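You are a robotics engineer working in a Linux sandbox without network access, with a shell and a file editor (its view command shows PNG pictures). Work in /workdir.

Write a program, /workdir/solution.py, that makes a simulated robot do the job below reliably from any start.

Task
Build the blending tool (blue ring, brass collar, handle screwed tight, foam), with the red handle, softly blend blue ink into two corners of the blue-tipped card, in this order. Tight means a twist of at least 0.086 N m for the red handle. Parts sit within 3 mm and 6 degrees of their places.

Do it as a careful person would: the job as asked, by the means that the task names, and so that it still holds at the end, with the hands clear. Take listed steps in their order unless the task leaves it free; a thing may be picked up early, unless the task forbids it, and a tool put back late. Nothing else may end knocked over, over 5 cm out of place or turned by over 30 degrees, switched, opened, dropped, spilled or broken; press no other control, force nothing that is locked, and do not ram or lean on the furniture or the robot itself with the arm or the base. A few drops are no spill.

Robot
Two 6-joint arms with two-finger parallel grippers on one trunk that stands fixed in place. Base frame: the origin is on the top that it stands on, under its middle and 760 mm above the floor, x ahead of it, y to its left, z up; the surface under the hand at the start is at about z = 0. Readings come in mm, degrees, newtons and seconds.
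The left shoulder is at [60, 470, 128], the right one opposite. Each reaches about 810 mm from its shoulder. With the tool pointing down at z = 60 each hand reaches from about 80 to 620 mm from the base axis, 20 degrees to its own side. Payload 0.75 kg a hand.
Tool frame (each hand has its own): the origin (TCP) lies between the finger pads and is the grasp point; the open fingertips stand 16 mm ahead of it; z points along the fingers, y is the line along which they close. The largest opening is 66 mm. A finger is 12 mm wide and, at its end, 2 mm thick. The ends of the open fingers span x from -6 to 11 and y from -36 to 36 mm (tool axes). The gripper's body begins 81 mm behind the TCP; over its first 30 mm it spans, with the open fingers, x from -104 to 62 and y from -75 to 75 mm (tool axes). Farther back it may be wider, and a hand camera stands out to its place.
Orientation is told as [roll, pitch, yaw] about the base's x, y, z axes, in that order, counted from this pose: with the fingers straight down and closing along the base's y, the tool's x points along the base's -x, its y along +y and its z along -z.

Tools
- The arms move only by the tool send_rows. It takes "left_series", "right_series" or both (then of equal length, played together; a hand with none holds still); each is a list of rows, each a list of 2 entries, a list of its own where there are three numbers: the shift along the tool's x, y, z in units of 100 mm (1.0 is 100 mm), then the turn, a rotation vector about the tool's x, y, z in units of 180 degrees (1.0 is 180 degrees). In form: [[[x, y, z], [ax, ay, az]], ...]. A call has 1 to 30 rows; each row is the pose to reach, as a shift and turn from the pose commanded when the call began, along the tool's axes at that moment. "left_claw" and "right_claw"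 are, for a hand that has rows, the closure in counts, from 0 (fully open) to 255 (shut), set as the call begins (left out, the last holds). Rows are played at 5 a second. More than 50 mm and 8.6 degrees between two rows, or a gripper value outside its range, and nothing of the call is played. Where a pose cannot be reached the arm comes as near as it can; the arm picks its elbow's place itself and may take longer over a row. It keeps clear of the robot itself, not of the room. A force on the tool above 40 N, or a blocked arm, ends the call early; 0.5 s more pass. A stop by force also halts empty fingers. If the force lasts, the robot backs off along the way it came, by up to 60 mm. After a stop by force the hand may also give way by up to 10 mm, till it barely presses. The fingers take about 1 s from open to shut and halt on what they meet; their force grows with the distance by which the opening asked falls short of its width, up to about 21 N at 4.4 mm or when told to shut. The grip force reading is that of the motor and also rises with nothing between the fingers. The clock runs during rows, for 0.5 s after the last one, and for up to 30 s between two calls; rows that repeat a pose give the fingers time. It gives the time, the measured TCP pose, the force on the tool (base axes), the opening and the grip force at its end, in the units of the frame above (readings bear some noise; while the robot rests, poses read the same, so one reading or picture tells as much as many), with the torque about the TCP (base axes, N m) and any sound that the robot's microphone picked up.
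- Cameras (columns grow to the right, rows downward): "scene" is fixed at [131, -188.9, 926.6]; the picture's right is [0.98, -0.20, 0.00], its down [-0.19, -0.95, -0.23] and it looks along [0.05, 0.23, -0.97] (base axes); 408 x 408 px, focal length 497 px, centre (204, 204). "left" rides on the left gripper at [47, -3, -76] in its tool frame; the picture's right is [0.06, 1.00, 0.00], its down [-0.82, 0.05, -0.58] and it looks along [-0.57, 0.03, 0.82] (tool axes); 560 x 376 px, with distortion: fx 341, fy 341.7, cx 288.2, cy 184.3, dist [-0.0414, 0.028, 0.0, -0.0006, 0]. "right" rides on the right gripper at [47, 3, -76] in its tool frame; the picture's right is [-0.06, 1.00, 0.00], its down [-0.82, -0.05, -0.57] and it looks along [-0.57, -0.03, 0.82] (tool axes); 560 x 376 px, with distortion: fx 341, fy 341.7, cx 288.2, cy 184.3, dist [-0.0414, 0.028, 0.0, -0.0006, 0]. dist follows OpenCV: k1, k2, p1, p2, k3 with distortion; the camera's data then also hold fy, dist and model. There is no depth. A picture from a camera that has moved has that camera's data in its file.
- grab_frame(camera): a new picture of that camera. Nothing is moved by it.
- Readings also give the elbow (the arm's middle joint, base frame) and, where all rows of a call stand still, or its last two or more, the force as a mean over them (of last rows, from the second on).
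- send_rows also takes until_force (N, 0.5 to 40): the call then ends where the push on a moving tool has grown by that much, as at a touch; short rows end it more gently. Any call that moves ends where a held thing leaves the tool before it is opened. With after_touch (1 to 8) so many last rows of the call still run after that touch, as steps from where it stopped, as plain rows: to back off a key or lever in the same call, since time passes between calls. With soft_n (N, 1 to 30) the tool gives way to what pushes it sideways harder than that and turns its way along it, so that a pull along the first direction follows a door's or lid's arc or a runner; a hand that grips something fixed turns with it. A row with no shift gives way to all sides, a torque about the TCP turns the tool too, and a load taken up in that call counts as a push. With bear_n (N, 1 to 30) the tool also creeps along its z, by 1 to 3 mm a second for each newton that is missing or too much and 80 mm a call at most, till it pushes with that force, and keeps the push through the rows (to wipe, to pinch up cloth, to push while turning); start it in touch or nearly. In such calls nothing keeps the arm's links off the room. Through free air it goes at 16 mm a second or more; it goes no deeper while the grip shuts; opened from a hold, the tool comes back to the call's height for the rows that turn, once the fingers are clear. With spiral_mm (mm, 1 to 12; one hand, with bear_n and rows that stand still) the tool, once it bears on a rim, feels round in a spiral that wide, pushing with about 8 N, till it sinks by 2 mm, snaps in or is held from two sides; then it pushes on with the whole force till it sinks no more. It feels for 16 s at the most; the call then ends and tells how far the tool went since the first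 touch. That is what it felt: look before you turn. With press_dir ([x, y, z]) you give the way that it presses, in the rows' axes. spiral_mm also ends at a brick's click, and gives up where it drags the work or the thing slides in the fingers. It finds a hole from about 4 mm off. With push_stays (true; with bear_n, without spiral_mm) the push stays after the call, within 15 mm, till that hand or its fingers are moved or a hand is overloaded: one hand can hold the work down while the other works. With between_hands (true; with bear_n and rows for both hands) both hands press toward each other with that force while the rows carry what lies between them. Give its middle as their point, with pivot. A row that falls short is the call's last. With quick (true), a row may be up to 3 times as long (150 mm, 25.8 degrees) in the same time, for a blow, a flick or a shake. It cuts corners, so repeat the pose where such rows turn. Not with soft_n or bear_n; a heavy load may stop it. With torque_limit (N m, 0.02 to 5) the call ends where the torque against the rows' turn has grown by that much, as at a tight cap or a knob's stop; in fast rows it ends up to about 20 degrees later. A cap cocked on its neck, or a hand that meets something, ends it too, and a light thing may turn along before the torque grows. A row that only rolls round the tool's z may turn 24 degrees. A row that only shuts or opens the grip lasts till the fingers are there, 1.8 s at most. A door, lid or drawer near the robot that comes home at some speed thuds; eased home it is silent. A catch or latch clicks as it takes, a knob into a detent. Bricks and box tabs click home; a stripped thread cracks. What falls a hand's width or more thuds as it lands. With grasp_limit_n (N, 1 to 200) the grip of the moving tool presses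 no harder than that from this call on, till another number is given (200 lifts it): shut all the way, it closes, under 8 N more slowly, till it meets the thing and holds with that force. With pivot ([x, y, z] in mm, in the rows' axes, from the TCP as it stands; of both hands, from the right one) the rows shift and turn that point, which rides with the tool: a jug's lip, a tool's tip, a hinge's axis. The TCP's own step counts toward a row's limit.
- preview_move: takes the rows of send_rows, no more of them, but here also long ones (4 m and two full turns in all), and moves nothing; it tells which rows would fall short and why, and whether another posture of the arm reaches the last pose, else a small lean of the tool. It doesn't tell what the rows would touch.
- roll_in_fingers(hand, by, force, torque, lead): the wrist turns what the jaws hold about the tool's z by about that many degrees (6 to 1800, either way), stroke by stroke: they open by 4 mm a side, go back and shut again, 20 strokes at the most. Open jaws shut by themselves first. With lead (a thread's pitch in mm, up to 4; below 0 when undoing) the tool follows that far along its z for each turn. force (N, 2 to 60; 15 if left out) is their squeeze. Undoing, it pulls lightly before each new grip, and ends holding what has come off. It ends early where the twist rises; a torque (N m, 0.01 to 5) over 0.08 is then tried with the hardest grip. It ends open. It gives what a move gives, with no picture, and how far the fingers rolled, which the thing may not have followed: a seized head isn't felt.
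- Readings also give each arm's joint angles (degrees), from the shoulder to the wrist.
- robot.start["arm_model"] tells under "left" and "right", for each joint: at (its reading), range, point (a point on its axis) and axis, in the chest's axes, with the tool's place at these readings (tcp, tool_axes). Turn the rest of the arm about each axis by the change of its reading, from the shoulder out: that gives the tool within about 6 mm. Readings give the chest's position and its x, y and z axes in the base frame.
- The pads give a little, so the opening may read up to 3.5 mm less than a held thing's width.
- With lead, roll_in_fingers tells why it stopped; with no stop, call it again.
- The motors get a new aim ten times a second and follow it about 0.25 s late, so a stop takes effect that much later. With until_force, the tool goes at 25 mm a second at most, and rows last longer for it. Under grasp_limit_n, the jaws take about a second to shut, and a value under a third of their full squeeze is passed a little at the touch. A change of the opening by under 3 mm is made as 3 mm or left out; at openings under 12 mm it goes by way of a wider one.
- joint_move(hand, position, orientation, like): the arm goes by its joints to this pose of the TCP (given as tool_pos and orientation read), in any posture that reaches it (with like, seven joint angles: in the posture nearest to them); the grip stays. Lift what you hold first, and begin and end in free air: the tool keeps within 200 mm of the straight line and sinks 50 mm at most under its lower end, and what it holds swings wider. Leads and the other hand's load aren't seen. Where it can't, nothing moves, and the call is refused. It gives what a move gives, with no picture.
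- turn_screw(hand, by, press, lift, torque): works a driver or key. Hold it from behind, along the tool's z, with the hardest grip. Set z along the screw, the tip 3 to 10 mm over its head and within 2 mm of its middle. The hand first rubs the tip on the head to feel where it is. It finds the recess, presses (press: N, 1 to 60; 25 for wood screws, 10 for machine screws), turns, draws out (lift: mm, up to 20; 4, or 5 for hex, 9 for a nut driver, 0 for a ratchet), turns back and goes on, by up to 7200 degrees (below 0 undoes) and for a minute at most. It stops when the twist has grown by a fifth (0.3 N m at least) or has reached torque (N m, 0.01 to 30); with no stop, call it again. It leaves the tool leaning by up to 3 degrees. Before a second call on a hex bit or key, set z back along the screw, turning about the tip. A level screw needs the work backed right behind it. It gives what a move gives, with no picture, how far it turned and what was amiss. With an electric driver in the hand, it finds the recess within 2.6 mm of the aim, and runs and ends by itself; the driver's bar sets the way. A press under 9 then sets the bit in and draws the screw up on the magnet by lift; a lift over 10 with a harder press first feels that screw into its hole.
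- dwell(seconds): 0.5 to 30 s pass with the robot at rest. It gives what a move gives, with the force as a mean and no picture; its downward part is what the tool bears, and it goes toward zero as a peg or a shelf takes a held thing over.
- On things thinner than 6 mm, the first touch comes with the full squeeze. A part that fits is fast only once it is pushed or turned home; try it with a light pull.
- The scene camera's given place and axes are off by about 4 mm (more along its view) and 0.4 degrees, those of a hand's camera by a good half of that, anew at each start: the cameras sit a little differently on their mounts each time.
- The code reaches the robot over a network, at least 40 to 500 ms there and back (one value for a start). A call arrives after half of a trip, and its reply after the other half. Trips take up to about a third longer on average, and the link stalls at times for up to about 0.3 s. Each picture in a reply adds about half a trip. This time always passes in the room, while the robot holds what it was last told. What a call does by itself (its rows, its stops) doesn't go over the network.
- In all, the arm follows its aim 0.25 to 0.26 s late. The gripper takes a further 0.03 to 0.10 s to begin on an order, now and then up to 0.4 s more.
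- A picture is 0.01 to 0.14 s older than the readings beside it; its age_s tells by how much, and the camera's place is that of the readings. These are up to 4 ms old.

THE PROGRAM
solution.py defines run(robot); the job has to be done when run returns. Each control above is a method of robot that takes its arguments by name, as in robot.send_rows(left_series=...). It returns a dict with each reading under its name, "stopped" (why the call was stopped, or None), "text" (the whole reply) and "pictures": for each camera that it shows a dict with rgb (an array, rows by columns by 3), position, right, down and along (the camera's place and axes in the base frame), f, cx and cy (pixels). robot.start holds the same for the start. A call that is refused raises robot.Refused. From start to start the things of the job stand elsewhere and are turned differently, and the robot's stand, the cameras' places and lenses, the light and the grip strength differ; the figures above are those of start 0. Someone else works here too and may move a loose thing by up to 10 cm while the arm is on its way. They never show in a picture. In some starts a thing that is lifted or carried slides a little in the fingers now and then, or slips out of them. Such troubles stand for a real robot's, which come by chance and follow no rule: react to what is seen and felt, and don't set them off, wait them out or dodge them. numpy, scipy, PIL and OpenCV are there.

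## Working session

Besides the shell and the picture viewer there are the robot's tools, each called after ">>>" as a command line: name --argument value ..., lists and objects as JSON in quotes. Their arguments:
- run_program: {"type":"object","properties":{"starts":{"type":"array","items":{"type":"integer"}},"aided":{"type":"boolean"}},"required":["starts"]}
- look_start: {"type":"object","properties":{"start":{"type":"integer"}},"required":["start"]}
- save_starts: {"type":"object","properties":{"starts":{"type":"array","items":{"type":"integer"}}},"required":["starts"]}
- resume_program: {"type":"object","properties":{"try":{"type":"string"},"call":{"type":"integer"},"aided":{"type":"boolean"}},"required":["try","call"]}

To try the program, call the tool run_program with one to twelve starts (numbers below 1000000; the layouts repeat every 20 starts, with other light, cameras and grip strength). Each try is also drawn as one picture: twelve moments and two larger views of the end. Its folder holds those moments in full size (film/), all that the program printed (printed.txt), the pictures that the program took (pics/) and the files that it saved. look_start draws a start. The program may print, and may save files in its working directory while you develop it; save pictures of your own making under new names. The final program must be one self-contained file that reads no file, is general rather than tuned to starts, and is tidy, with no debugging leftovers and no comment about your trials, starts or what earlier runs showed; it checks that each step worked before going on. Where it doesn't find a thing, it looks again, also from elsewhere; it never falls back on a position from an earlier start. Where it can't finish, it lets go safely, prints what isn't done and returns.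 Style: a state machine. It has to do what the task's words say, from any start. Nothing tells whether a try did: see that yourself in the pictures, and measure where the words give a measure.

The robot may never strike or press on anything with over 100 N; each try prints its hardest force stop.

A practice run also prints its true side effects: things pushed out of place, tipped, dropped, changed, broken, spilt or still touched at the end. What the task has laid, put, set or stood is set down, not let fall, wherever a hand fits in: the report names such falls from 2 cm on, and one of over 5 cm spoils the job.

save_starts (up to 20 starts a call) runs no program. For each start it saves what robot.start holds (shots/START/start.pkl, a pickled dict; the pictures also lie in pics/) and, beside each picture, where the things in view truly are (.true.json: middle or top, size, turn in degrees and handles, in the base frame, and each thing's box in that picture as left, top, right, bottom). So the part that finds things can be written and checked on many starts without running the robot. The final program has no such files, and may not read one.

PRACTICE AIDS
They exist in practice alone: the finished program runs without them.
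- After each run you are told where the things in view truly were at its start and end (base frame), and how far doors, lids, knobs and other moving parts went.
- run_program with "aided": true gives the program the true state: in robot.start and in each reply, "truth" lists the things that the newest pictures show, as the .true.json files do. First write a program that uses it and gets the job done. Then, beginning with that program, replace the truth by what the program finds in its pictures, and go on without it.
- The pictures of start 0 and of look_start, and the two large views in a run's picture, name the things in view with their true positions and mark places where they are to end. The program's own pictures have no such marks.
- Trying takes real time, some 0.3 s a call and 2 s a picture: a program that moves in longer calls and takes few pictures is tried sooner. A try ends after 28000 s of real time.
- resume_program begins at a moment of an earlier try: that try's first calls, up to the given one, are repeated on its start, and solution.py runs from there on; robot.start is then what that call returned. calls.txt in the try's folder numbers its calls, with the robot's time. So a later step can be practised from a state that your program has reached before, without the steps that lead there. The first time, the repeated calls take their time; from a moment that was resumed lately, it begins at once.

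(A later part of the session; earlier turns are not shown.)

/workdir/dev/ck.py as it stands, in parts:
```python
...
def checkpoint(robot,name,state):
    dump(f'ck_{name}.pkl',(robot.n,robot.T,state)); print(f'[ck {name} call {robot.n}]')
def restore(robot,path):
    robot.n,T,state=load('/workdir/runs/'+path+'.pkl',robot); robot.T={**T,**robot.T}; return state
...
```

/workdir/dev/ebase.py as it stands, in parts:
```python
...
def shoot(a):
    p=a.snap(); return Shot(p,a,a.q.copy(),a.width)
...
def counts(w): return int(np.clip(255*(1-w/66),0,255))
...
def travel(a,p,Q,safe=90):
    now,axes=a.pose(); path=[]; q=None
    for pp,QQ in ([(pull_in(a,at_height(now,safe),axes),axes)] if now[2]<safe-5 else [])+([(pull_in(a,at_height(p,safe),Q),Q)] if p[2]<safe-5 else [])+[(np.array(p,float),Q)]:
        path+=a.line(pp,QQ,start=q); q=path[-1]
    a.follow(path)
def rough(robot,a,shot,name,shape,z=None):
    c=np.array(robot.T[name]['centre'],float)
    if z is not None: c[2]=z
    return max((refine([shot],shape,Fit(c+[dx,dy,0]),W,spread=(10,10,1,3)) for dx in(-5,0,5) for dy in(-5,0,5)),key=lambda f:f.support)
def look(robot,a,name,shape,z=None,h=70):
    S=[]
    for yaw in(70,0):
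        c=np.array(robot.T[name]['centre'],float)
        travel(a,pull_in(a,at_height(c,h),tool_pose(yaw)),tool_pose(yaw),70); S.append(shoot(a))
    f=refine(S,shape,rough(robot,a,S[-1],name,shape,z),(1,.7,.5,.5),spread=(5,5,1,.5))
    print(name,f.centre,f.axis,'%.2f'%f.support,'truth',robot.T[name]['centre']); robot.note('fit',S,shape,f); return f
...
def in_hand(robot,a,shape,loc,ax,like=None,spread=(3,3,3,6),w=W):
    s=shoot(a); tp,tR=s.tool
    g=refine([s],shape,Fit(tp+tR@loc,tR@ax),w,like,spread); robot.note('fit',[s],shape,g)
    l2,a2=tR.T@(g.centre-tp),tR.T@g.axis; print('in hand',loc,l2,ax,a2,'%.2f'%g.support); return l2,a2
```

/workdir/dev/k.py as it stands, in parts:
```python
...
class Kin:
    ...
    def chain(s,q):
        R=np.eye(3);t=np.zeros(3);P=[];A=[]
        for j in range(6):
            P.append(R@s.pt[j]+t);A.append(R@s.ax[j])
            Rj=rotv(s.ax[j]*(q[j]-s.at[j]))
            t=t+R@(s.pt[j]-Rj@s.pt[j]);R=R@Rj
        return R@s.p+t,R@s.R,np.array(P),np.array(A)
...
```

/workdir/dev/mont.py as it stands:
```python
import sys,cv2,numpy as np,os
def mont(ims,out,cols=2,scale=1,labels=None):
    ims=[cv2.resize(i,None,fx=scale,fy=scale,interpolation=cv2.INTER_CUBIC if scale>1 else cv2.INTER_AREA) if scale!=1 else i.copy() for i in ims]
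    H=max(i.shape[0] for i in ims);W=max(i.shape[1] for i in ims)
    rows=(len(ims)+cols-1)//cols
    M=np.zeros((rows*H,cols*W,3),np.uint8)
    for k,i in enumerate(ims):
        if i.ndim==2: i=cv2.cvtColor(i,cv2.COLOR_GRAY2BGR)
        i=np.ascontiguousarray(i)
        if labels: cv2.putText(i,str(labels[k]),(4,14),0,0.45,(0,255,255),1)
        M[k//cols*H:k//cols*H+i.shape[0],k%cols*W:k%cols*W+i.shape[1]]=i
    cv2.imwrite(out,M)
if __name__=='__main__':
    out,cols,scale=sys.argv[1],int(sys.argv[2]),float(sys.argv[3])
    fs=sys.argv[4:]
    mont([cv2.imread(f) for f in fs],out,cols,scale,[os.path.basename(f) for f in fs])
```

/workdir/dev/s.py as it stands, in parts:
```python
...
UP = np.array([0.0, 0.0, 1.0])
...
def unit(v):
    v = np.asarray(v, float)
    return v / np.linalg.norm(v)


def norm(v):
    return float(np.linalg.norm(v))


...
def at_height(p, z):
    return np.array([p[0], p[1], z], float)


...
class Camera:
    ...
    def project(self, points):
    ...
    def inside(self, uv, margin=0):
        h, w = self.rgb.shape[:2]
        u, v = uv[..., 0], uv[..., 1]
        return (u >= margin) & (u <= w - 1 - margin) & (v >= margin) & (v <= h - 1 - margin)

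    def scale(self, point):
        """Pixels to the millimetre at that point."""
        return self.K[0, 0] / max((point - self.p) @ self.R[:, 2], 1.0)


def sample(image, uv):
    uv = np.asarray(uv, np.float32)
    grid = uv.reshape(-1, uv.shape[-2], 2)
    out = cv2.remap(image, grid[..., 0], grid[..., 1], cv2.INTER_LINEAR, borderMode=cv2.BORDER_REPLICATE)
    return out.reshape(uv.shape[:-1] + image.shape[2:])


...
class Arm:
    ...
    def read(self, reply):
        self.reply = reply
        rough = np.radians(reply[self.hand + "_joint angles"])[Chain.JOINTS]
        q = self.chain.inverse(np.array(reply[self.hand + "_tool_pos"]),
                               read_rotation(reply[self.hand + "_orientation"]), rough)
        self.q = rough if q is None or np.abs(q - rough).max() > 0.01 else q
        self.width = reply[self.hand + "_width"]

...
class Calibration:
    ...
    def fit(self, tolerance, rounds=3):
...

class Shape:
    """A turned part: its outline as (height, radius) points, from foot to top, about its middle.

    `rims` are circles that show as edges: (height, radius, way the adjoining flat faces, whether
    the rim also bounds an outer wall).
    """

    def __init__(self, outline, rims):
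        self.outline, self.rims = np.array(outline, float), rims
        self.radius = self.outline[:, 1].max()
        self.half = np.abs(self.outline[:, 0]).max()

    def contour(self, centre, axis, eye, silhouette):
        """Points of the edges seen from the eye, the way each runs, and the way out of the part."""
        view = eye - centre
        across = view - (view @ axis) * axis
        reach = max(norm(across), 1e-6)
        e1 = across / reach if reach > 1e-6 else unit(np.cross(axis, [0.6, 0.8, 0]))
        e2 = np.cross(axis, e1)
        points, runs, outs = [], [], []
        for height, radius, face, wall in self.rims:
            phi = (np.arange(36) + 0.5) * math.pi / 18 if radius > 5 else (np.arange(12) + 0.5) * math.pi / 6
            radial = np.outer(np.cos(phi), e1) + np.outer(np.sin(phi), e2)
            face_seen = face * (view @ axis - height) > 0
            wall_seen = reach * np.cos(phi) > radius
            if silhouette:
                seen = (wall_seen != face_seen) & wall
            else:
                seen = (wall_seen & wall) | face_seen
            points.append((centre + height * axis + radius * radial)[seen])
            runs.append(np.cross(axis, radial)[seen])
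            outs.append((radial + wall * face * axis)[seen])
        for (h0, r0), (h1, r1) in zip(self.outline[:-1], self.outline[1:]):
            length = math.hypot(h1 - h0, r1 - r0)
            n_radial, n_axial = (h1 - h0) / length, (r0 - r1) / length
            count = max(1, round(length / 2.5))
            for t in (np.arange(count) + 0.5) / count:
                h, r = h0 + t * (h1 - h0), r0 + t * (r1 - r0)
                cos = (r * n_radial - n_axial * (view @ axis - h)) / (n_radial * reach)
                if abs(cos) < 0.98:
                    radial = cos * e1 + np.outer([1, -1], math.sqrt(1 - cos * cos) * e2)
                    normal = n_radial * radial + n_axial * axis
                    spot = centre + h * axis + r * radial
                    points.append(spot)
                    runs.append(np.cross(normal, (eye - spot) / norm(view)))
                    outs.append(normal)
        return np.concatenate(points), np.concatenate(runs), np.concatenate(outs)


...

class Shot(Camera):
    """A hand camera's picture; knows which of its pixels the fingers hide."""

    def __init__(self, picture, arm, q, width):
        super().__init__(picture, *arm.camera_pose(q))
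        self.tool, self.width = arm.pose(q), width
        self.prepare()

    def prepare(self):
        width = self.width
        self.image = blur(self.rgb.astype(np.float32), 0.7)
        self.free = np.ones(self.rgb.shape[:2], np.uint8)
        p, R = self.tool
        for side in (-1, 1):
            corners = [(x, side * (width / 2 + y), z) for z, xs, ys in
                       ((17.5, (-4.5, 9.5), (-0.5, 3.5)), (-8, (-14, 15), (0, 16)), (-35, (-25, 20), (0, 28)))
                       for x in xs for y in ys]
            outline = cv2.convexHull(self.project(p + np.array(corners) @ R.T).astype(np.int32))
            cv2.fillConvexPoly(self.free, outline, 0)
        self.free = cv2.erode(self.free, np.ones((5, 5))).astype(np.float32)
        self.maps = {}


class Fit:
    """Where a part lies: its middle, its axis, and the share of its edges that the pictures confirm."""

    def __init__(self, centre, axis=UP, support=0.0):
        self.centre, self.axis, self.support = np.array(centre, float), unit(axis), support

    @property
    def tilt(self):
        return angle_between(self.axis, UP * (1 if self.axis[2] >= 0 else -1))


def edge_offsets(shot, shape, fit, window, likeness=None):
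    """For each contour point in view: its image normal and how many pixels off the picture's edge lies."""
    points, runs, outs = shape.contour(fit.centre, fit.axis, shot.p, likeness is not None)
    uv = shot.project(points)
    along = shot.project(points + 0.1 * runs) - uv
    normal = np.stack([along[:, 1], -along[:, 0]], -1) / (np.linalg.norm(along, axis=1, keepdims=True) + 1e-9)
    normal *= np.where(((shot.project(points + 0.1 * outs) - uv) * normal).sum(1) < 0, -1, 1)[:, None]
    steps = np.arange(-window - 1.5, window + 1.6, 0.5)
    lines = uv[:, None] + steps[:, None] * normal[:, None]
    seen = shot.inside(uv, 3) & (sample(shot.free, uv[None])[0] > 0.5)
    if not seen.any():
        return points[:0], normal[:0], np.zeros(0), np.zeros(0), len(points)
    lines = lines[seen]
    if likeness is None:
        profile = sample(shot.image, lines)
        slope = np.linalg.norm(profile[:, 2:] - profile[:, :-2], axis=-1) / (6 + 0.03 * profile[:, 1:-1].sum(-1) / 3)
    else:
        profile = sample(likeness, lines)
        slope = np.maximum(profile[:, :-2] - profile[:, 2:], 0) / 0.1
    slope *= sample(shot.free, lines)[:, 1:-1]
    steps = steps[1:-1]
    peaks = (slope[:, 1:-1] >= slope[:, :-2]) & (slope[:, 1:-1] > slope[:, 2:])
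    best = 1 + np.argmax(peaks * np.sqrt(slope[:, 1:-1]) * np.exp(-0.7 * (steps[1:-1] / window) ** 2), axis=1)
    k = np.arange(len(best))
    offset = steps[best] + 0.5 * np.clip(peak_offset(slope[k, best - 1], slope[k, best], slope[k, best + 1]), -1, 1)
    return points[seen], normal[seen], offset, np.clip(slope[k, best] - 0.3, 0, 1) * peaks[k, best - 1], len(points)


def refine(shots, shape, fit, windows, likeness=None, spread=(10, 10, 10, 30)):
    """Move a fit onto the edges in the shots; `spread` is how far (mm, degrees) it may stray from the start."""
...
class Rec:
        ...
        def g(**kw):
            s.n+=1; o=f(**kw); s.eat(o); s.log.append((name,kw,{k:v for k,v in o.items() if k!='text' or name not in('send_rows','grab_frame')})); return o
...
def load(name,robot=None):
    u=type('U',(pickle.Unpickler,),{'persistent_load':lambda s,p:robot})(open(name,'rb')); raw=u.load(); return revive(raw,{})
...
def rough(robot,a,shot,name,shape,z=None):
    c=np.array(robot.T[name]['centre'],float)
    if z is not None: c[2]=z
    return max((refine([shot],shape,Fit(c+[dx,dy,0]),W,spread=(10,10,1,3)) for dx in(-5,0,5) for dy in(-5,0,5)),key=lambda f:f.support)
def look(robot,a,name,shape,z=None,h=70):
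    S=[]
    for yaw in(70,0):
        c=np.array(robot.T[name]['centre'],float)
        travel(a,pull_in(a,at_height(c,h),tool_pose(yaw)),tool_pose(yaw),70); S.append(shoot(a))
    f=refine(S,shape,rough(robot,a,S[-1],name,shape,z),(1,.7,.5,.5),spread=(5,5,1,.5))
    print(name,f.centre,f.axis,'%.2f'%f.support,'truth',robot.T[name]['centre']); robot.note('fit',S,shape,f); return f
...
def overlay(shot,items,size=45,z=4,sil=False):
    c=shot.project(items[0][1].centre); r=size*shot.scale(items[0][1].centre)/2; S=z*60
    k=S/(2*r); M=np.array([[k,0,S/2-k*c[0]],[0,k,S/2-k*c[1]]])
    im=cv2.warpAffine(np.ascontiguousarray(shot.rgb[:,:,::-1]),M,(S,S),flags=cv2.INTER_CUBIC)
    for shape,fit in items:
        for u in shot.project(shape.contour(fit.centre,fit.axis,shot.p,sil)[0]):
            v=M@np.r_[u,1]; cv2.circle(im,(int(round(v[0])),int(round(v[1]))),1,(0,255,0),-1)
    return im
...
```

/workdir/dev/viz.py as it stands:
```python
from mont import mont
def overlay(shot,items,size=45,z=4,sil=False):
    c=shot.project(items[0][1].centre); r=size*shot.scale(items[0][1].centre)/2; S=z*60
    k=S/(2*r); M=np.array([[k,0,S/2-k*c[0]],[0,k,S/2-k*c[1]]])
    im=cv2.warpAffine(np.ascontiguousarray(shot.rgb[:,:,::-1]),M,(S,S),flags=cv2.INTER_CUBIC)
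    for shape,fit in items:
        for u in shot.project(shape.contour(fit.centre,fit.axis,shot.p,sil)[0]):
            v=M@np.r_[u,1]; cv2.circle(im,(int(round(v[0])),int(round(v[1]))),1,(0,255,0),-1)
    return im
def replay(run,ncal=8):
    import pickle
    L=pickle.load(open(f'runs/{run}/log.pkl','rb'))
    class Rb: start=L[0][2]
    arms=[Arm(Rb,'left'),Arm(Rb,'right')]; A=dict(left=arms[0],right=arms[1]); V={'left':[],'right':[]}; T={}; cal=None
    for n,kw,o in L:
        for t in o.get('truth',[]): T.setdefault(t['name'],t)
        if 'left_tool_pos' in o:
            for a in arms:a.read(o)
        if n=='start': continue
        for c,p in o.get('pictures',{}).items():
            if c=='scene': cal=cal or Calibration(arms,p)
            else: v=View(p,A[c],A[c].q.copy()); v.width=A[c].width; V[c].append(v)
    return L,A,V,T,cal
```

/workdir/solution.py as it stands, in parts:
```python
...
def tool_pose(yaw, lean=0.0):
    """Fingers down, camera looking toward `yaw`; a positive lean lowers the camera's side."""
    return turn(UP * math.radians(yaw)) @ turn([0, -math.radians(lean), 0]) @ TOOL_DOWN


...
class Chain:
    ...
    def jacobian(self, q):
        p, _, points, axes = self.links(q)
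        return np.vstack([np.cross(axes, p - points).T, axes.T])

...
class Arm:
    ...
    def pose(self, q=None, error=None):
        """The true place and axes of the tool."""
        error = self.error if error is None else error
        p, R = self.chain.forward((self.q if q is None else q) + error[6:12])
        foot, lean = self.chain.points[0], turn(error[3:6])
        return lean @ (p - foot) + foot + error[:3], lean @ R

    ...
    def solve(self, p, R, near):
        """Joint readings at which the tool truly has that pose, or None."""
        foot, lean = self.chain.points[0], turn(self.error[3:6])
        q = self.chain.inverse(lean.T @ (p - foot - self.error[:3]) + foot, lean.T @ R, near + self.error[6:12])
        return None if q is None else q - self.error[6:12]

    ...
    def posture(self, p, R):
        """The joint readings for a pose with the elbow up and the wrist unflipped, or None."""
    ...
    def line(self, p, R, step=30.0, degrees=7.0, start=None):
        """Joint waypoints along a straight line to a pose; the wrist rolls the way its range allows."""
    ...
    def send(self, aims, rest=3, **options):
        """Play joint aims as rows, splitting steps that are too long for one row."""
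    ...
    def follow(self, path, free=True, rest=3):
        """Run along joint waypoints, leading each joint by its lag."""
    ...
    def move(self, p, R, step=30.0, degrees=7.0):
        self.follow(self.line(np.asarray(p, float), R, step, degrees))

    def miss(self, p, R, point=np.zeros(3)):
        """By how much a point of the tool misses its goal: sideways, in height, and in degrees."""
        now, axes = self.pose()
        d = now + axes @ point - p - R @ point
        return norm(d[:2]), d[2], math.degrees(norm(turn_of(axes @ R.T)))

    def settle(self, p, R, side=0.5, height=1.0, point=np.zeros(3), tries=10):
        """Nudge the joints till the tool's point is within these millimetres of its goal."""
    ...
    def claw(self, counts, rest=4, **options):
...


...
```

View /workdir/tmp/a.png

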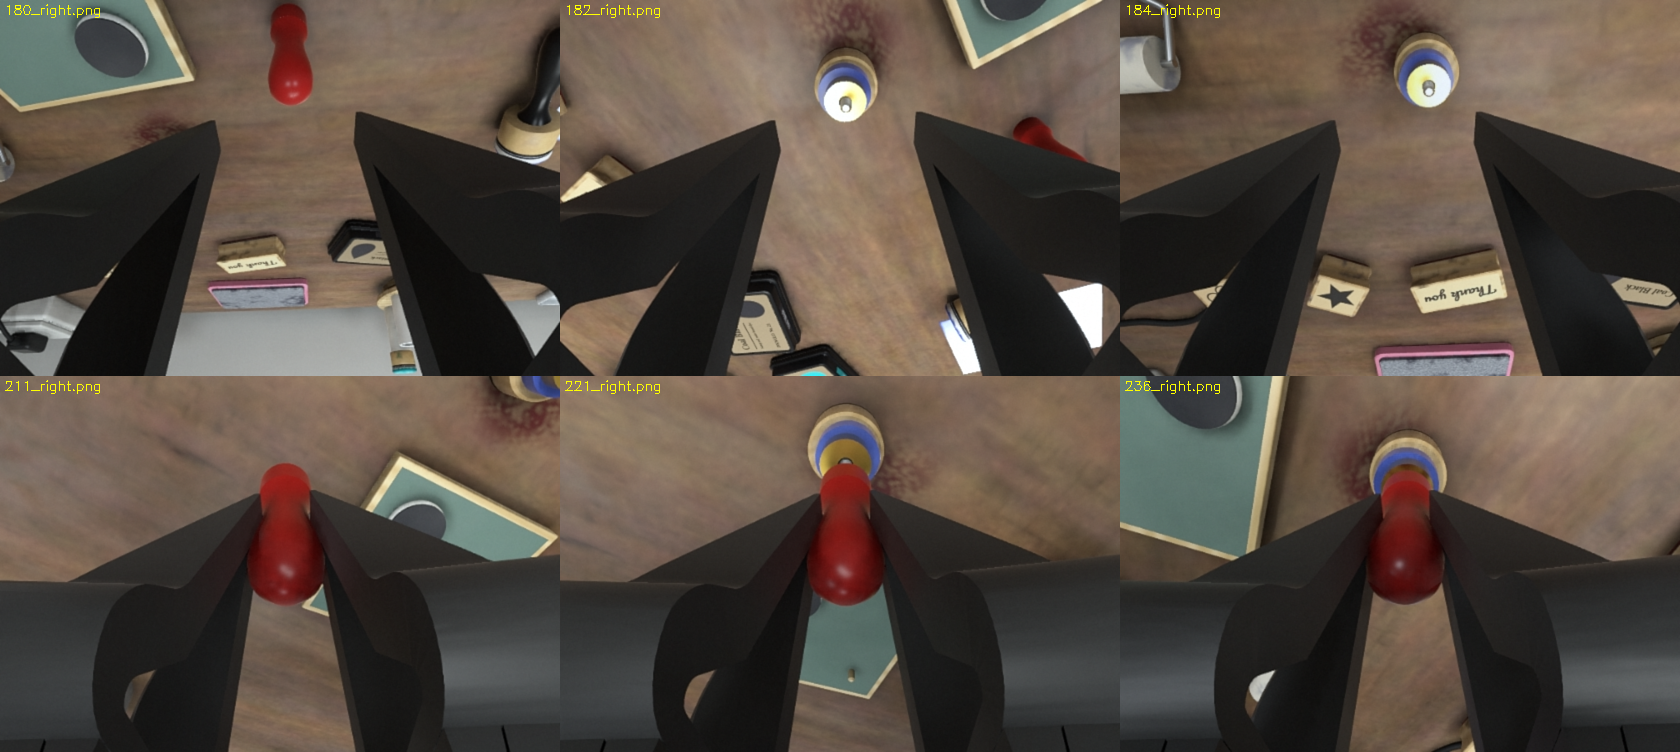

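```bash
cd /workdir
python - <<'E'
s=open('src/40_fit.py').read()
a=s.index('class Shape:'); b=s.index('class Shot(')
s=s[:a]+'''class Shape:
    """A turned part: its outline from foot to top, and the circles that show as edges, as (height, radius)."""

    def __init__(self, outline, rims):
        self.outline, self.rims = np.array(outline, float), rims
        self.radius, self.height = self.outline[:, 1].max(), self.outline[-1, 0]

    def pierced(self, points, ways, axis):
        """Which rays, from points counted from the foot, run through the part."""
        spots = points[:, None] + np.geomspace(1.0, 90.0, 22)[:, None] * ways[:, None]
        h = spots @ axis
        r = np.sqrt(np.maximum((spots ** 2).sum(-1) - h * h, 0))
        below, above = (np.interp(h + d, *self.outline.T, left=0, right=0) for d in (-0.15, 0.15))
        return (r < np.minimum(below, above) - 0.2).any(1)

    def contour(self, fit, eye, silhouette=False):
        """Points of the edges seen from the eye, the way each runs, and the way out of the part."""
        axis, view = fit.axis, eye - fit.foot
        across = view - (view @ axis) * axis
        reach = max(norm(across), 1e-6)
        e1 = across / reach if reach > 1e-6 else unit(np.cross(axis, [0.6, 0.8, 0]))
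        e2 = np.cross(axis, e1)
        points, runs, outs = [], [], []
        for height, radius in self.rims:
            count = 36 if radius > 5 else 12
            phi = (np.arange(count) + 0.5) * 2 * math.pi / count
            radial = np.outer(np.cos(phi), e1) + np.outer(np.sin(phi), e2)
            points.append(height * axis + radius * radial)
            runs.append(np.cross(axis, radial))
            outs.append(radial + (axis if height else -axis))
        for (h0, r0), (h1, r1) in zip(self.outline[:-1], self.outline[1:]):
            length = math.hypot(h1 - h0, r1 - r0)
            n_radial, n_axial = (h1 - h0) / length, (r0 - r1) / length
            count = max(1, round(length / 2.5)) if n_radial > 0.1 else 0
            for t in (np.arange(count) + 0.5) / max(count, 1):
                h, r = h0 + t * (h1 - h0), r0 + t * (r1 - r0)
                cos = (r * n_radial - n_axial * (view @ axis - h)) / (n_radial * reach)
                if abs(cos) < 0.98:
                    radial = cos * e1 + np.outer([1, -1], math.sqrt(1 - cos * cos) * e2)
                    normal = n_radial * radial + n_axial * axis
                    points.append(h * axis + r * radial)
                    runs.append(np.cross(normal, (view - points[-1]) / norm(view)))
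                    outs.append(normal)
        points, runs, outs = np.concatenate(points), np.concatenate(runs), np.concatenate(outs)
        ways = (view - points) / np.linalg.norm(view - points, axis=1, keepdims=True)
        seen = ~self.pierced(points, ways, axis)
        if silhouette:
            seen &= ~self.pierced(points, -ways, axis)
        return fit.foot + points[seen], runs[seen], outs[seen]

    def under(self, other, seat):
        """The shape of this part with another one sitting on it at the height `seat`."""
        top = seat + other.height
        outline = [p for p in self.outline if p[0] < seat] + [(seat, self.outline[self.outline[:, 0] == seat, 1].max())]
        outline += list(other.outline + [seat, 0])
        if self.height > top:
            outline += [(top, np.interp(top, *self.outline.T))] + [p for p in self.outline if p[0] > top]
        return Shape(outline, self.rims + [(h + seat, r) for h, r in other.rims])


def washer(radius, height, hole=0.0):
    holes = [(0, hole), (height, hole)] if hole else []
    return Shape([(0, radius), (height, radius)], [(0, radius), (height, radius)] + holes)


'''+s[b:]
s=s.replace('''    """Where a part lies: its middle, its axis, and the share of its edges that the pictures confirm."""

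    def __init__(self, centre, axis=UP, support=0.0):
        self.centre, self.axis, self.support = np.array(centre, float), unit(axis), support
''','''    """Where a part lies: the middle of its foot, its axis, and the share of its edges that the pictures confirm."""

    def __init__(self, foot, axis=UP, support=0.0):
        self.foot, self.axis, self.support = np.array(foot, float), unit(axis), support

    def at(self, height):
        return self.foot + height * self.axis
''')
s=s.replace('shape.contour(fit.centre, fit.axis, shot.p, likeness is not None)','shape.contour(fit, shot.p, likeness is not None)').replace('.centre','.foot')
open('src/40_fit.py','w').write(s)
s=open('dev/viz.py').read()
s=s.replace('shot.project(items[0][1].centre); r=size*shot.scale(items[0][1].centre)/2','shot.project(items[0][1].at(items[0][0].height/2)); r=size*shot.scale(items[0][1].foot)/2').replace('shape.contour(fit.centre,fit.axis,shot.p,sil)','shape.contour(fit,shot.p,sil)')
open('dev/viz.py','w').write(s)
E
cat > src/45_parts.py <<'E'

# ---------------------------------------------------------------- the parts

RING = washer(12.5, 8, 2.7)
COLLAR = washer(9.5, 8, 2.6)
FOAM = washer(15.4, 5.6)
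HEAD = Shape([(0, 15.4), (18, 15.4), (19, 14.4), (19, 2.5), (42, 2.5), (43, 1.6)], [(0, 15.4), (18, 15.4)])
HANDLE = Shape([(0, 8.6), (11.5, 8.6), (15, 7.3), (19, 6.6), (23, 6.45), (28, 6.8), (34, 7.7), (40, 8.7),
                (45, 9.15), (50, 8.7), (53.5, 7.2), (55.3, 5), (56, 2)], [(0, 8.6)])
E
sed -i '1,3d' dev/ebase.py; head -3 dev/ebase.py; cat src/*.py dev/ck.py dev/ebase.py dev/viz.py > dev/s.py
cat > tmp/a16.py <<'E'
import sys; sys.path.insert(0,'dev')
from s import *
G=[kw for r in('007','011') for n,kw,o in load(f'runs/{r}_start0/log.pkl') if n=='note' and kw[0]=='fit' and len(kw[1])==2]
H1=HEAD.under(RING,19); H2=H1.under(COLLAR,27); print(H2.outline.tolist(),H2.rims)
ims=[]
for kw,shape in zip(G,[HEAD,RING,RING,H1,COLLAR,H2]):
    S=kw[1]; c=at_height(kw[3].centre,0)
    if shape is H2: c=np.array([351,-111,0])
    f=refine(S,shape,Fit(c),W,spread=(5,5,.01,.01)); g=refine(S,shape,f,(1,.7,.5,.5),spread=(5,5,5,10))
    print(f.foot,'%.2f'%f.support,'free',g.foot,g.axis,'%.2f'%g.support,'single',[refine([s],shape,f,(1,.7,.5,.5),spread=(5,5,.01,.01)).foot[:2]-f.foot[:2] for s in S])
    for s in S:
        P,N,off,st,_=edge_offsets(s,shape,f,2.); h=np.round(P[:,2],1); r=np.round(np.linalg.norm(P[:,:2]-f.foot[:2],axis=1),1)
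        near=((P-f.foot)[:,:2]@unit((s.p-f.foot)[:2]))/r
        o=[]
        for hh,rr in shape.rims:
            m=(np.abs(h-hh)<.1)&(np.abs(r-rr)<.1)&(st>.5)
            o.append(f'{hh},{rr}: '+'/'.join('%.2f'%(np.median(off[m&k])/s.scale(f.foot)) if (m&k).any() else '-' for k in(near>.6,abs(near)<.6,near<-.6)))
        print('     ',' | '.join(o))
    ims+=[overlay(s,[(shape,f)],55 if shape.height>10 else 36,5) for s in S]
mont(ims,'tmp/a.png',6)
E
python tmp/a16.py
```

```text
W=(4,4,3,2,1,.7,.5,.5)
def shoot(a):
    p=a.snap(); return Shot(p,a,a.q.copy(),a.width)
[[0.0, 15.4], [18.0, 15.4], [19.0, 14.4], [19.0, 12.5], [27.0, 12.5], [27.0, 9.5], [35.0, 9.5], [35.0, 2.5], [42.0, 2.5], [43.0, 1.6]] [(0, 15.4), (18, 15.4), (19, 12.5), (27, 12.5), (19, 2.7), (27, 2.7), (27, 9.5), (35, 9.5), (27, 2.6), (35, 2.6)]
[ 349.19 -110.22    0.  ] 0.88 free [ 349.34 -110.23    0.22] [-0.01 -0.    1.  ] 0.90 single [array([0.05, 0.09]), array([-0.14, -0.03])]
      0,15.4: 0.07/0.03/- | 18,15.4: 0.02/0.18/0.27
      0,15.4: -0.30/-0.08/- | 18,15.4: 0.47/0.15/-0.08
[261.7  -53.33   0.  ] 0.92 free [261.84 -53.21  -0.05] [-0.02 -0.02  1.  ] 0.93 single [array([-0.09, -0.09]), array([0.12, 0.09])]
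      0,12.5: 0.08/0.00/- | 8,12.5: 0.29/0.10/-0.01 | 0,2.7: -/-/- | 8,2.7: 0.01/-0.05/-0.10
      0,12.5: -0.09/-0.37/- | 8,12.5: 0.03/0.07/0.20 | 0,2.7: -/-/- | 8,2.7: -0.13/-0.03/0.09
[356.23 -35.05   0.  ] 0.93 free [356.34 -34.97   0.08] [-0.02 -0.01  1.  ] 0.94 single [array([0.03, 0.01]), array([-0.02,  0.  ])]
      0,12.5: -0.00/-0.03/- | 8,12.5: 0.13/0.08/0.08 | 0,2.7: -/-/- | 8,2.7: -0.09/-0.06/-0.02
      0,12.5: -0.00/-0.24/- | 8,12.5: 0.17/0.11/0.03 | 0,2.7: -/-/- | 8,2.7: -0.05/0.06/0.02
[ 350.32 -110.89    0.  ] 0.75 free [ 350.24 -110.43    0.78] [-0.   -0.03  1.  ] 0.79 single [array([-0.13, -0.01]), array([ 0.16, -0.12])]
      0,15.4: -0.03/-0.01/- | 18,15.4: -0.04/-0.28/0.57 | 19,12.5: 0.01/-0.00/- | 27,12.5: 0.23/0.05/-0.02 | 19,2.7: -/-/- | 27,2.7: 0.09/0.02/-
      0,15.4: -0.38/-0.17/- | 18,15.4: 0.47/0.37/0.62 | 19,12.5: -0.21/-0.31/- | 27,12.5: -0.10/0.34/0.22 | 19,2.7: -/-/- | 27,2.7: -0.09/0.47/-
[422.93  -8.6    0.  ] 0.87 free [423.15  -8.43  -0.01] [-0.03 -0.03  1.  ] 0.89 single [array([-0.17, -0.14]), array([0.15, 0.12])]
      0,9.5: 0.10/-0.12/- | 8,9.5: 0.42/0.15/-0.02 | 0,2.6: -/-/- | 8,2.6: 0.23/0.09/-0.16
      0,9.5: -0.13/-0.17/- | 8,9.5: 0.01/0.12/0.37 | 0,2.6: -/-/- | 8,2.6: -0.09/0.02/0.22
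[ 350.64 -110.93    0.  ] 0.73 free [ 350.5  -111.13    0.72] [0. 0. 1.] 0.74 single [array([0.01, 0.06]), array([-0.01, -0.03])]
      0,15.4: -0.24/0.24/- | 18,15.4: 0.45/0.22/0.28 | 19,12.5: 0.31/-0.56/- | 27,12.5: 0.69/0.04/0.33 | 19,2.7: -/-/- | 27,2.7: -/-/- | 27,9.5: -0.31/-0.41/- | 35,9.5: -0.01/0.24/0.47 | 27,2.6: -/-/- | 35,2.6: 0.07/0.44/-
      0,15.4: -0.12/0.08/- | 18,15.4: 0.67/0.19/0.20 | 19,12.5: -0.11/-0.40/- | 27,12.5: 0.40/0.58/0.30 | 19,2.7: -/-/- | 27,2.7: -/-/- | 27,9.5: -0.01/-0.29/- | 35,9.5: 0.21/0.10/0.26 | 27,2.6: -/-/- | 35,2.6: 0.30/0.26/-
```

View /workdir/tmp/a.png

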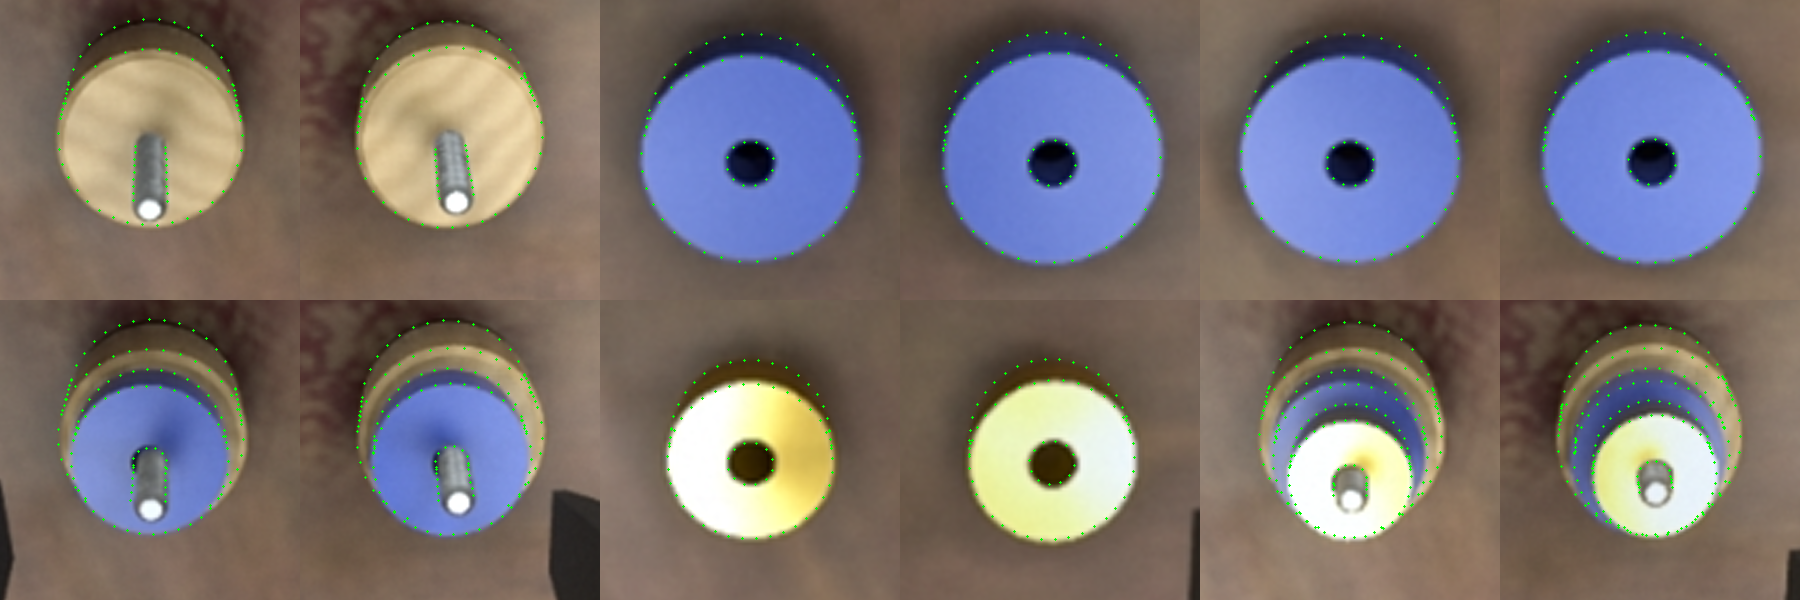

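```bash
cd /workdir && sed -i 's/\[(0, 15.4), (18, 15.4)\])/[(0, 15.4), (18, 15.6), (43, 1.6)])/; s/HEAD = Shape(\[(0, 15.4), (18, 15.4)/HEAD = Shape([(0, 15.4), (18, 15.6)/' src/45_parts.py && sed -i 's/\.centre/.foot/g; s/spread=(5,5,1,.5)/spread=(5,5,.2,.01)/; s/spread=(10,10,1,3)/spread=(10,10,.2,.01)/' dev/ebase.py && cat >> dev/ebase.py <<'E'
H1=HEAD.under(RING,19); H2=H1.under(COLLAR,27); H3=H2.under(HANDLE,35)
def tr(robot,*names): return ' '.join(f"{k[-6:]} {robot.T[k]['centre']} y{robot.T[k]['yaw']} t{robot.T[k]['tilt']}" for k in names)
def extra(a): return a.reply['text'].split('chest axes')[-1].split(']]')[-1].strip()
E
cat > dev/e6.py <<'E'
def main(robot):
    L,R,cal,f=restore(robot,'010_start0/ck_stand'); f.foot=f.centre
    head=look(robot,R,'wooden head',H2,0,105)
    hc=head.foot
    q=R.posture(at_height(f.foot,100),tool_pose(0)); yaw=math.degrees(q[5])+150; Q=tool_pose(yaw)
    R.claw(counts(36)); p=at_height(f.foot,38)
    travel(R,at_height(p,80),Q,100); R.settle(at_height(p,80),Q,.4,2); R.move(p,Q,step=10); R.settle(p,Q,.5,1.5); print(np.array(R.miss(p,Q)))
    R.claw(255,6); print('grip',R.width); tp,tR=R.pose(); loc,ax=tR.T@(at_height(f.foot,0)-tp),tR.T@UP
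    R.move(at_height(p,100),Q); loc,ax=in_hand(robot,R,HANDLE,loc,ax,redness,(3,3,2,2))
    q=R.posture(at_height(hc,100),tool_pose(0)); yaw=math.degrees(q[5])+160; Q=tool_pose(yaw)
    goal=lambda z: at_height(hc,z)-Q@loc
    R.move(goal(60),Q); R.move(goal(45),Q,step=4); print(R.settle(goal(45),Q,.4,1,loc)); shoot(R)
    for z in(42,39,36,33):
        R.follow(R.line(goal(z),Q,3),free=False); m=R.miss(goal(z),Q,loc); shoot(R); print(z,np.array(m),R.reply['right_ft_force'],tr(robot,'red handle','wooden head'))
        if m[1]>3: break
    checkpoint(robot,'on',(L,R,cal,hc,loc))
    for k in range(7):
        R.send([R.aim+np.radians([0,0,0,0,0,45])],1); shoot(R); tp,tR=R.pose()
        print(k,tp+tR@loc-at_height(hc,0),R.reply['right_ft_force'],R.reply['right_moment'][2],np.degrees(R.aim-R.q)[5].round(2),tr(robot,'red handle','wooden head'),extra(R))
    checkpoint(robot,'t1',(L,R,cal,hc,loc))
E
cat src/*.py dev/ck.py dev/ebase.py dev/e6.py > solution.py
```

```text
(no output)
```

>>> resume_program --try "010_start0" --call 146 --aided true

```text
start 0: the program ran to its end; ended at 288 s after 46 calls; force stops 0; side effects: none; picture: runs/012_start0/film.png
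truly, at the start (base frame, mm): wooden head middle [345.0, -118.0, 22.0], turned -4.0 degrees; blue ring middle [258.0, -61.0, 4.0], turned 131.0 degrees; brass collar middle [419.0, -17.0, 4.0], turned -79.0 degrees; fresh foam disc middle [260.0, -131.0, 12.0], turned -83.0 degrees; red handle middle [184.0, -60.0, 9.0], turned 156.0 degrees; white card with a blue corner middle [289.0, 177.0, 1.0], its own corners [[220.0, 231.0, 0.0], [219.0, 123.0, 0.0], [359.0, 122.0, 0.0], [359.0, 230.0, 0.0]], 100% lying open; blue foam pad middle [342.0, 99.0, 19.0], turned -84.0 degrees; blending tool for blue ink middle [303.0, 94.0, 13.0], turned -84.0 degrees; black ink pad lid middle [504.0, 35.0, 12.0], turned -106.0 degrees; black ink pad middle [504.0, 35.0, 8.0], turned -106.0 degrees; teal ink pad lid middle [500.0, 160.0, 12.0], turned -87.0 degrees; rubber stamp middle [505.0, -100.0, 12.0], turned -76.0 degrees; teal ink pad middle [500.0, 160.0, 8.0], turned -87.0 degrees; heat tool switch middle [355.0, -386.0, 55.0], turned to -12.0 degrees (shut -12.0, open 12.0); blending parts board middle [238.0, -161.0, 9.0], turned 97.0 degrees; craft heat tool middle [296.0, -385.0, 25.0], turned -90.0 degrees
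truly, at the end (base frame, mm): wooden head middle [345.0, -131.0, 22.0], turned -37.0 degrees; blue ring middle [345.0, -132.0, 23.0], turned 103.0 degrees; brass collar middle [345.0, -131.0, 31.0], turned -111.0 degrees; fresh foam disc middle [260.0, -131.0, 12.0], turned -83.0 degrees; red handle middle [344.0, -123.0, 71.0], turned -163.0 degrees; white card with a blue corner middle [289.0, 177.0, 1.0], its own corners [[220.0, 231.0, 0.0], [219.0, 123.0, 0.0], [359.0, 122.0, 0.0], [359.0, 230.0, 0.0]], 100% lying open; blending parts board middle [238.0, -161.0, 9.0], turned 97.0 degrees; rubber roller middle [335.0, -270.0, 16.0], turned to 1.8 degrees (shut 0.0, open 360.0); rubber stamp middle [505.0, -100.0, 12.0], turned -76.0 degrees; star stamp middle [505.0, -190.0, 12.0], turned -117.0 degrees; ink roller middle [267.0, -270.0, 7.0], turned -90.0 degrees; flower stamp middle [505.0, -270.0, 12.0], turned -80.0 degrees; blending tool for blue ink middle [303.0, 94.0, 13.0], turned -84.0 degrees; blue foam pad middle [342.0, 99.0, 19.0], turned -84.0 degrees; black ink pad lid middle [504.0, 35.0, 12.0], turned -106.0 degrees; black ink pad middle [504.0, 35.0, 8.0], turned -106.0 degrees
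truly, parts that move: heat tool switch turns from -12 (shut) to 12 (open) degrees: -12 at the start, -12 to -12 on the way, -12 at the end; rubber roller turns from 0 (shut) to 360 (open) degrees: 1.8 at the start, 1.8 to 1.8 on the way, 1.8 at the end
wooden head [ 346.86 -113.92   -0.07] [-0. -0.  1.] 0.42 truth [347.0, -119.0, 22.0]
[0.43 0.74 0.3 ]
grip 14.4
in hand [-0.33  0.48 38.44] [ 0.51 -0.96 38.65] [ 0.01  0.   -1.  ] [-0. -0. -1.] 0.64
False
42 [1.14 1.21 0.12] [2.9, 1.1, 3.9] handle [343.0, -123.0, 71.0] y149.0 t0 n head [347.0, -119.0, 22.0] y-4.0 t0
39 [1.95 2.86 0.37] [5.2, 5.8, 12.3] handle [343.0, -122.0, 71.0] y149.0 t0 n head [347.0, -119.0, 21.0] y-4.0 t0
36 [2.08 4.11 0.6 ] [4.5, 6.2, 13.5] handle [343.0, -122.0, 71.0] y149.0 t1 n head [347.0, -118.0, 21.0] y-4.0 t0
[ck on call 178]
0 [-1.05  0.96 39.65] [-1.8, -1.7, 9.4] 0.0 0.3 handle [342.0, -121.0, 71.0] y107.0 t2 n head [347.0, -119.0, 21.0] y-5.0 t0 
1 [-1.39  1.75 39.7 ] [-3.3, -2.3, 7.0] 0.03 0.3 handle [341.0, -120.0, 71.0] y62.0 t2 n head [348.0, -120.0, 21.0] y-7.0 t0 
2 [-1.38  1.74 39.74] [-2.4, -1.7, 6.3] 0.05 0.33 handle [342.0, -120.0, 71.0] y17.0 t1 n head [348.0, -121.0, 21.0] y-10.0 t1 
3 [-0.95  1.39 39.54] [1.2, 3.2, 10.4] 0.02 0.01 handle [342.0, -120.0, 71.0] y-28.0 t2 n head [349.0, -122.0, 21.0] y-13.0 t1 
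4 [-1.57  2.14 39.27] [-4.0, -4.6, 5.0] 0.05 -0.03 handle [342.0, -120.0, 71.0] y-73.0 t4 n head [348.0, -123.0, 22.0] y-16.0 t1 
5 [-0.67  2.59 38.99] [1.8, 2.8, 7.4] -0.01 0.4 handle [342.0, -120.0, 71.0] y-118.0 t6 n head [348.0, -126.0, 22.0] y-19.0 t2 
6 [ 1.15 -0.81 38.93] [3.1, 2.6, 9.4] 0.03 0.36 handle [344.0, -123.0, 71.0] y-163.0 t6 n head [345.0, -131.0, 22.0] y-37.0 t1 
[ck t1 call 192]
```

```bash
cd /workdir && cat >> src/40_fit.py <<'E'


def scan(shot, shape, fit, reach):
    """Slide a fit sideways, by up to `reach` mm, to where its contour lies best on the picture's edges."""
    points, runs, _ = shape.contour(fit, shot.p)
    uv = shot.project(points)
    along = shot.project(points + 0.1 * runs) - uv
    normal = np.stack([along[:, 1], -along[:, 0]], -1) / (np.linalg.norm(along, axis=1, keepdims=True) + 1e-9)
    step = max(0.8, 1.0 / shot.scale(fit.foot))
    ticks = np.arange(-(reach // step), reach // step + 1) * step
    shifts = np.array([(x, y, 0.0) for x in ticks for y in ticks if math.hypot(x, y) <= reach])
    spots = shot.project(points + shifts[:, None])
    inner, outer = (sample(shot.image, spots + side * 1.2 * normal) for side in (-1, 1))
    slope = np.linalg.norm(outer - inner, axis=-1) / (12 + 0.02 * (outer + inner).sum(-1))
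    score = (np.minimum(slope, 1) * sample(shot.free, spots) * shot.inside(spots, 2)).mean(1)
    return Fit(fit.foot + shifts[np.argmax(score)], fit.axis, score.max())
E
python - <<'E'
s=open('/workdir/dev/ebase.py').read()
a=s.index("    return max((refine([shot]"); b=s.index("def look(")
s=s[:a]+"    return refine([shot],shape,scan(shot,shape,Fit(c),14),(1.5,1,.7,.5),spread=(5,5,.2,.01))\n"+s[b:]
open('/workdir/dev/ebase.py','w').write(s)
E
cat src/*.py dev/ck.py dev/ebase.py dev/viz.py > dev/s.py
cat > tmp/a17.py <<'E'
import sys; sys.path.insert(0,'dev')
from s import *
G=[kw for r in('007','011') for n,kw,o in load(f'runs/{r}_start0/log.pkl') if n=='note' and kw[0]=='fit' and len(kw[1])==2]
for kw,shape in zip(G,[HEAD,RING,RING,H1,COLLAR,H2]):
    for s in kw[1]:
        t=time.time(); f=scan(s,shape,Fit(at_height(kw[3].centre,0)+[5,-6,0]),14); t=time.time()-t
        g=refine([s],shape,f,(1.5,1,.7,.5),spread=(5,5,.2,.01)); print(f.foot,'%.2f'%f.support,g.foot,'%.2f %.2fs'%(g.support,t))
E
python tmp/a17.py; sed -i 's/p=at_height(f.foot,38)/p=at_height(f.foot,31)/' dev/e6.py; cat src/*.py dev/ck.py dev/ebase.py dev/e6.py > solution.py
```

```text
[ 349.74 -109.89    0.  ] 0.97 [ 349.31 -110.02   -0.05] 0.91 0.01s
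[ 349.74 -109.89    0.  ] 0.98 [ 349.04 -110.25   -0.09] 0.92 0.01s
[261.96 -53.72   0.  ] 1.00 [261.6  -53.44   0.04] 0.95 0.01s
[261.96 -52.92   0.  ] 1.00 [261.8  -53.25   0.05] 0.92 0.01s
[355.65 -34.64   0.  ] 1.00 [356.24 -35.07   0.05] 0.96 0.01s
[356.45 -34.64   0.  ] 1.00 [356.2  -35.05   0.05] 0.92 0.01s
[ 349.81 -111.11    0.  ] 0.99 [ 350.01 -110.71    0.02] 0.78 0.02s
[ 350.61 -110.31    0.  ] 0.99 [ 350.38 -110.76   -0.  ] 0.79 0.01s
[422.38  -8.22   0.  ] 0.99 [422.76  -8.76   0.05] 0.89 0.01s
[423.18  -8.22   0.  ] 1.00 [423.06  -8.48   0.06] 0.93 0.01s
[ 350.3  -111.36    0.  ] 0.94 [ 350.57 -110.93    0.08] 0.73 0.03s
[ 350.3  -111.36    0.  ] 0.97 [ 350.6  -111.      0.06] 0.75 0.02s
```

>>> resume_program --try "010_start0" --call 146 --aided true

```text
start 0: the program ran to its end; ended at 282 s after 43 calls; force stops 0; side effects: none; picture: runs/013_start0/film.png
truly, at the start (base frame, mm): wooden head middle [345.0, -118.0, 22.0], turned -4.0 degrees; blue ring middle [258.0, -61.0, 4.0], turned 131.0 degrees; brass collar middle [419.0, -17.0, 4.0], turned -79.0 degrees; fresh foam disc middle [260.0, -131.0, 12.0], turned -83.0 degrees; red handle middle [184.0, -60.0, 9.0], turned 156.0 degrees; white card with a blue corner middle [289.0, 177.0, 1.0], its own corners [[220.0, 231.0, 0.0], [219.0, 123.0, 0.0], [359.0, 122.0, 0.0], [359.0, 230.0, 0.0]], 100% lying open; blue foam pad middle [342.0, 99.0, 19.0], turned -84.0 degrees; blending tool for blue ink middle [303.0, 94.0, 13.0], turned -84.0 degrees; black ink pad lid middle [504.0, 35.0, 12.0], turned -106.0 degrees; black ink pad middle [504.0, 35.0, 8.0], turned -106.0 degrees; teal ink pad lid middle [500.0, 160.0, 12.0], turned -87.0 degrees; rubber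 stamp middle [505.0, -100.0, 12.0], turned -76.0 degrees; teal ink pad middle [500.0, 160.0, 8.0], turned -87.0 degrees; heat tool switch middle [355.0, -386.0, 55.0], turned to -12.0 degrees (shut -12.0, open 12.0); blending parts board middle [238.0, -161.0, 9.0], turned 97.0 degrees; craft heat tool middle [296.0, -385.0, 25.0], turned -90.0 degrees
truly, at the end (base frame, mm): wooden head middle [347.0, -118.0, 21.0], turned -10.0 degrees; blue ring middle [348.0, -118.0, 23.0], turned 130.0 degrees; brass collar middle [347.0, -118.0, 31.0], turned -84.0 degrees; fresh foam disc middle [260.0, -131.0, 12.0], turned -83.0 degrees; red handle middle [347.0, -118.0, 65.0], turned -165.0 degrees; white card with a blue corner middle [289.0, 177.0, 1.0], its own corners [[220.0, 231.0, 0.0], [219.0, 123.0, 0.0], [359.0, 122.0, 0.0], [359.0, 230.0, 0.0]], 100% lying open; blending parts board middle [238.0, -161.0, 9.0], turned 97.0 degrees; rubber roller middle [335.0, -270.0, 16.0], turned to 1.8 degrees (shut 0.0, open 360.0); rubber stamp middle [505.0, -100.0, 12.0], turned -76.0 degrees; star stamp middle [505.0, -190.0, 12.0], turned -117.0 degrees; ink roller middle [267.0, -270.0, 7.0], turned -90.0 degrees; blue foam pad middle [342.0, 99.0, 19.0], turned -84.0 degrees; blending tool for blue ink middle [303.0, 94.0, 13.0], turned -84.0 degrees; black ink pad lid middle [504.0, 35.0, 12.0], turned -106.0 degrees; flower stamp middle [505.0, -270.0, 12.0], turned -80.0 degrees; black ink pad middle [504.0, 35.0, 8.0], turned -106.0 degrees
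truly, parts that move: heat tool switch turns from -12 (shut) to 12 (open) degrees: -12 at the start, -12 to -12 on the way, -12 at the end; rubber roller turns from 0 (shut) to 360 (open) degrees: 1.8 at the start, 1.8 to 1.8 on the way, 1.8 at the end
wooden head [ 350.59 -111.01    0.26] [-0.  0.  1.] 0.76 truth [347.0, -119.0, 22.0]
[0.28 1.43 0.36]
grip 13.7
in hand [-0.1   0.23 32.13] [ 0.87 -0.99 32.13] [ 0.01  0.   -1.  ] [ 0.  0. -1.] 0.38
True
42 [0.96 1.24 0.19] [0.6, 0.8, 10.0] handle [347.0, -120.0, 71.0] y149.0 t0 n head [347.0, -119.0, 21.0] y-4.0 t0
39 [1.75 2.89 0.39] [3.0, 2.4, 4.6] handle [347.0, -120.0, 69.0] y149.0 t0 n head [347.0, -119.0, 22.0] y-4.0 t1
36 [1.6  2.34 0.16] [-1.2, -2.4, 8.8] handle [347.0, -119.0, 66.0] y149.0 t0 n head [347.0, -119.0, 21.0] y-3.0 t0
33 [1.84 5.36 0.26] [-0.9, -1.4, 10.4] handle [347.0, -119.0, 66.0] y149.0 t0 n head [347.0, -119.0, 21.0] y-3.0 t0
[ck on call 175]
0 [ 1.38  0.62 38.4 ] [4.2, 5.5, 15.5] 0.05 0.61 handle [348.0, -118.0, 66.0] y105.0 t1 n head [347.0, -118.0, 21.0] y-5.0 t1 
1 [ 0.97  0.34 38.24] [-2.4, -1.7, 11.5] 0.0 0.48 handle [348.0, -118.0, 66.0] y60.0 t0 n head [348.0, -118.0, 21.0] y-6.0 t0 
2 [ 0.68  0.65 38.1 ] [-1.1, -1.5, 8.7] 0.03 0.25 handle [347.0, -118.0, 66.0] y15.0 t0 n head [347.0, -118.0, 21.0] y-7.0 t0 
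3 [ 0.33  0.47 37.86] [2.3, 3.4, 11.5] 0.01 0.06 handle [347.0, -118.0, 66.0] y-30.0 t0 n head [347.0, -118.0, 21.0] y-7.0 t0 
4 [ 0.3   1.21 37.7 ] [4.3, 4.8, 13.7] 0.05 0.26 handle [347.0, -118.0, 66.0] y-75.0 t0 n head [347.0, -118.0, 21.0] y-8.0 t0 
5 [ 0.56  1.51 37.75] [-2.1, -2.2, 9.8] 0.01 0.38 handle [347.0, -118.0, 65.0] y-120.0 t0 n head [347.0, -118.0, 21.0] y-9.0 t0 
6 [ 0.71  1.48 37.67] [-2.0, -2.0, 8.1] 0.03 0.59 handle [347.0, -118.0, 65.0] y-165.0 t0 n head [347.0, -118.0, 21.0] y-10.0 t0 
[ck t1 call 189]
```

```bash
cd /workdir
cat > dev/e7.py <<'E'
def shift(a,d):
    J=a.chain.jacobian(a.q); return np.linalg.solve(J,np.r_[d,0,0,0])
def main(robot):
    L,R,cal,hc,loc=restore(robot,'013_start0/ck_t1')
    ROLL=np.radians([0,0,0,0,0,1])
    def rep(t):
        tp,tR=R.pose(); print(t,tp+tR@loc-at_height(hc,0),R.reply['right_ft_force'],R.reply['right_moment'][2],np.degrees(R.aim-R.q)[5].round(2),R.width,tr(robot,'red handle','wooden head'),extra(R))
    for k,press in enumerate([8,8,8,8,14,20]):
        R.send([R.q+R.lag.mean(0)]); rep('relax'); R.claw(counts(30))
        R.send([R.aim+ROLL*(-160-math.degrees(R.aim[5]))]); R.claw(255); shoot(R); rep('shut')
        d=shift(R,[0,0,-1.]); lead=np.where(d>0,R.lag[1],R.lag[0]); lead[[0,3,5]]=(R.aim-R.q)[[0,3,5]]
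        R.send([R.q+lead+d*press]); rep('press')
        for j in range(2 if k<3 else 4):
            R.send([R.aim+ROLL*(160 if k<3 else 80)],1); shoot(R); rep(j)
        checkpoint(robot,f's{k}',(L,R,cal,hc,loc))
E
cat src/*.py dev/ck.py dev/ebase.py dev/e7.py > solution.py
```

```text
(no output)
```

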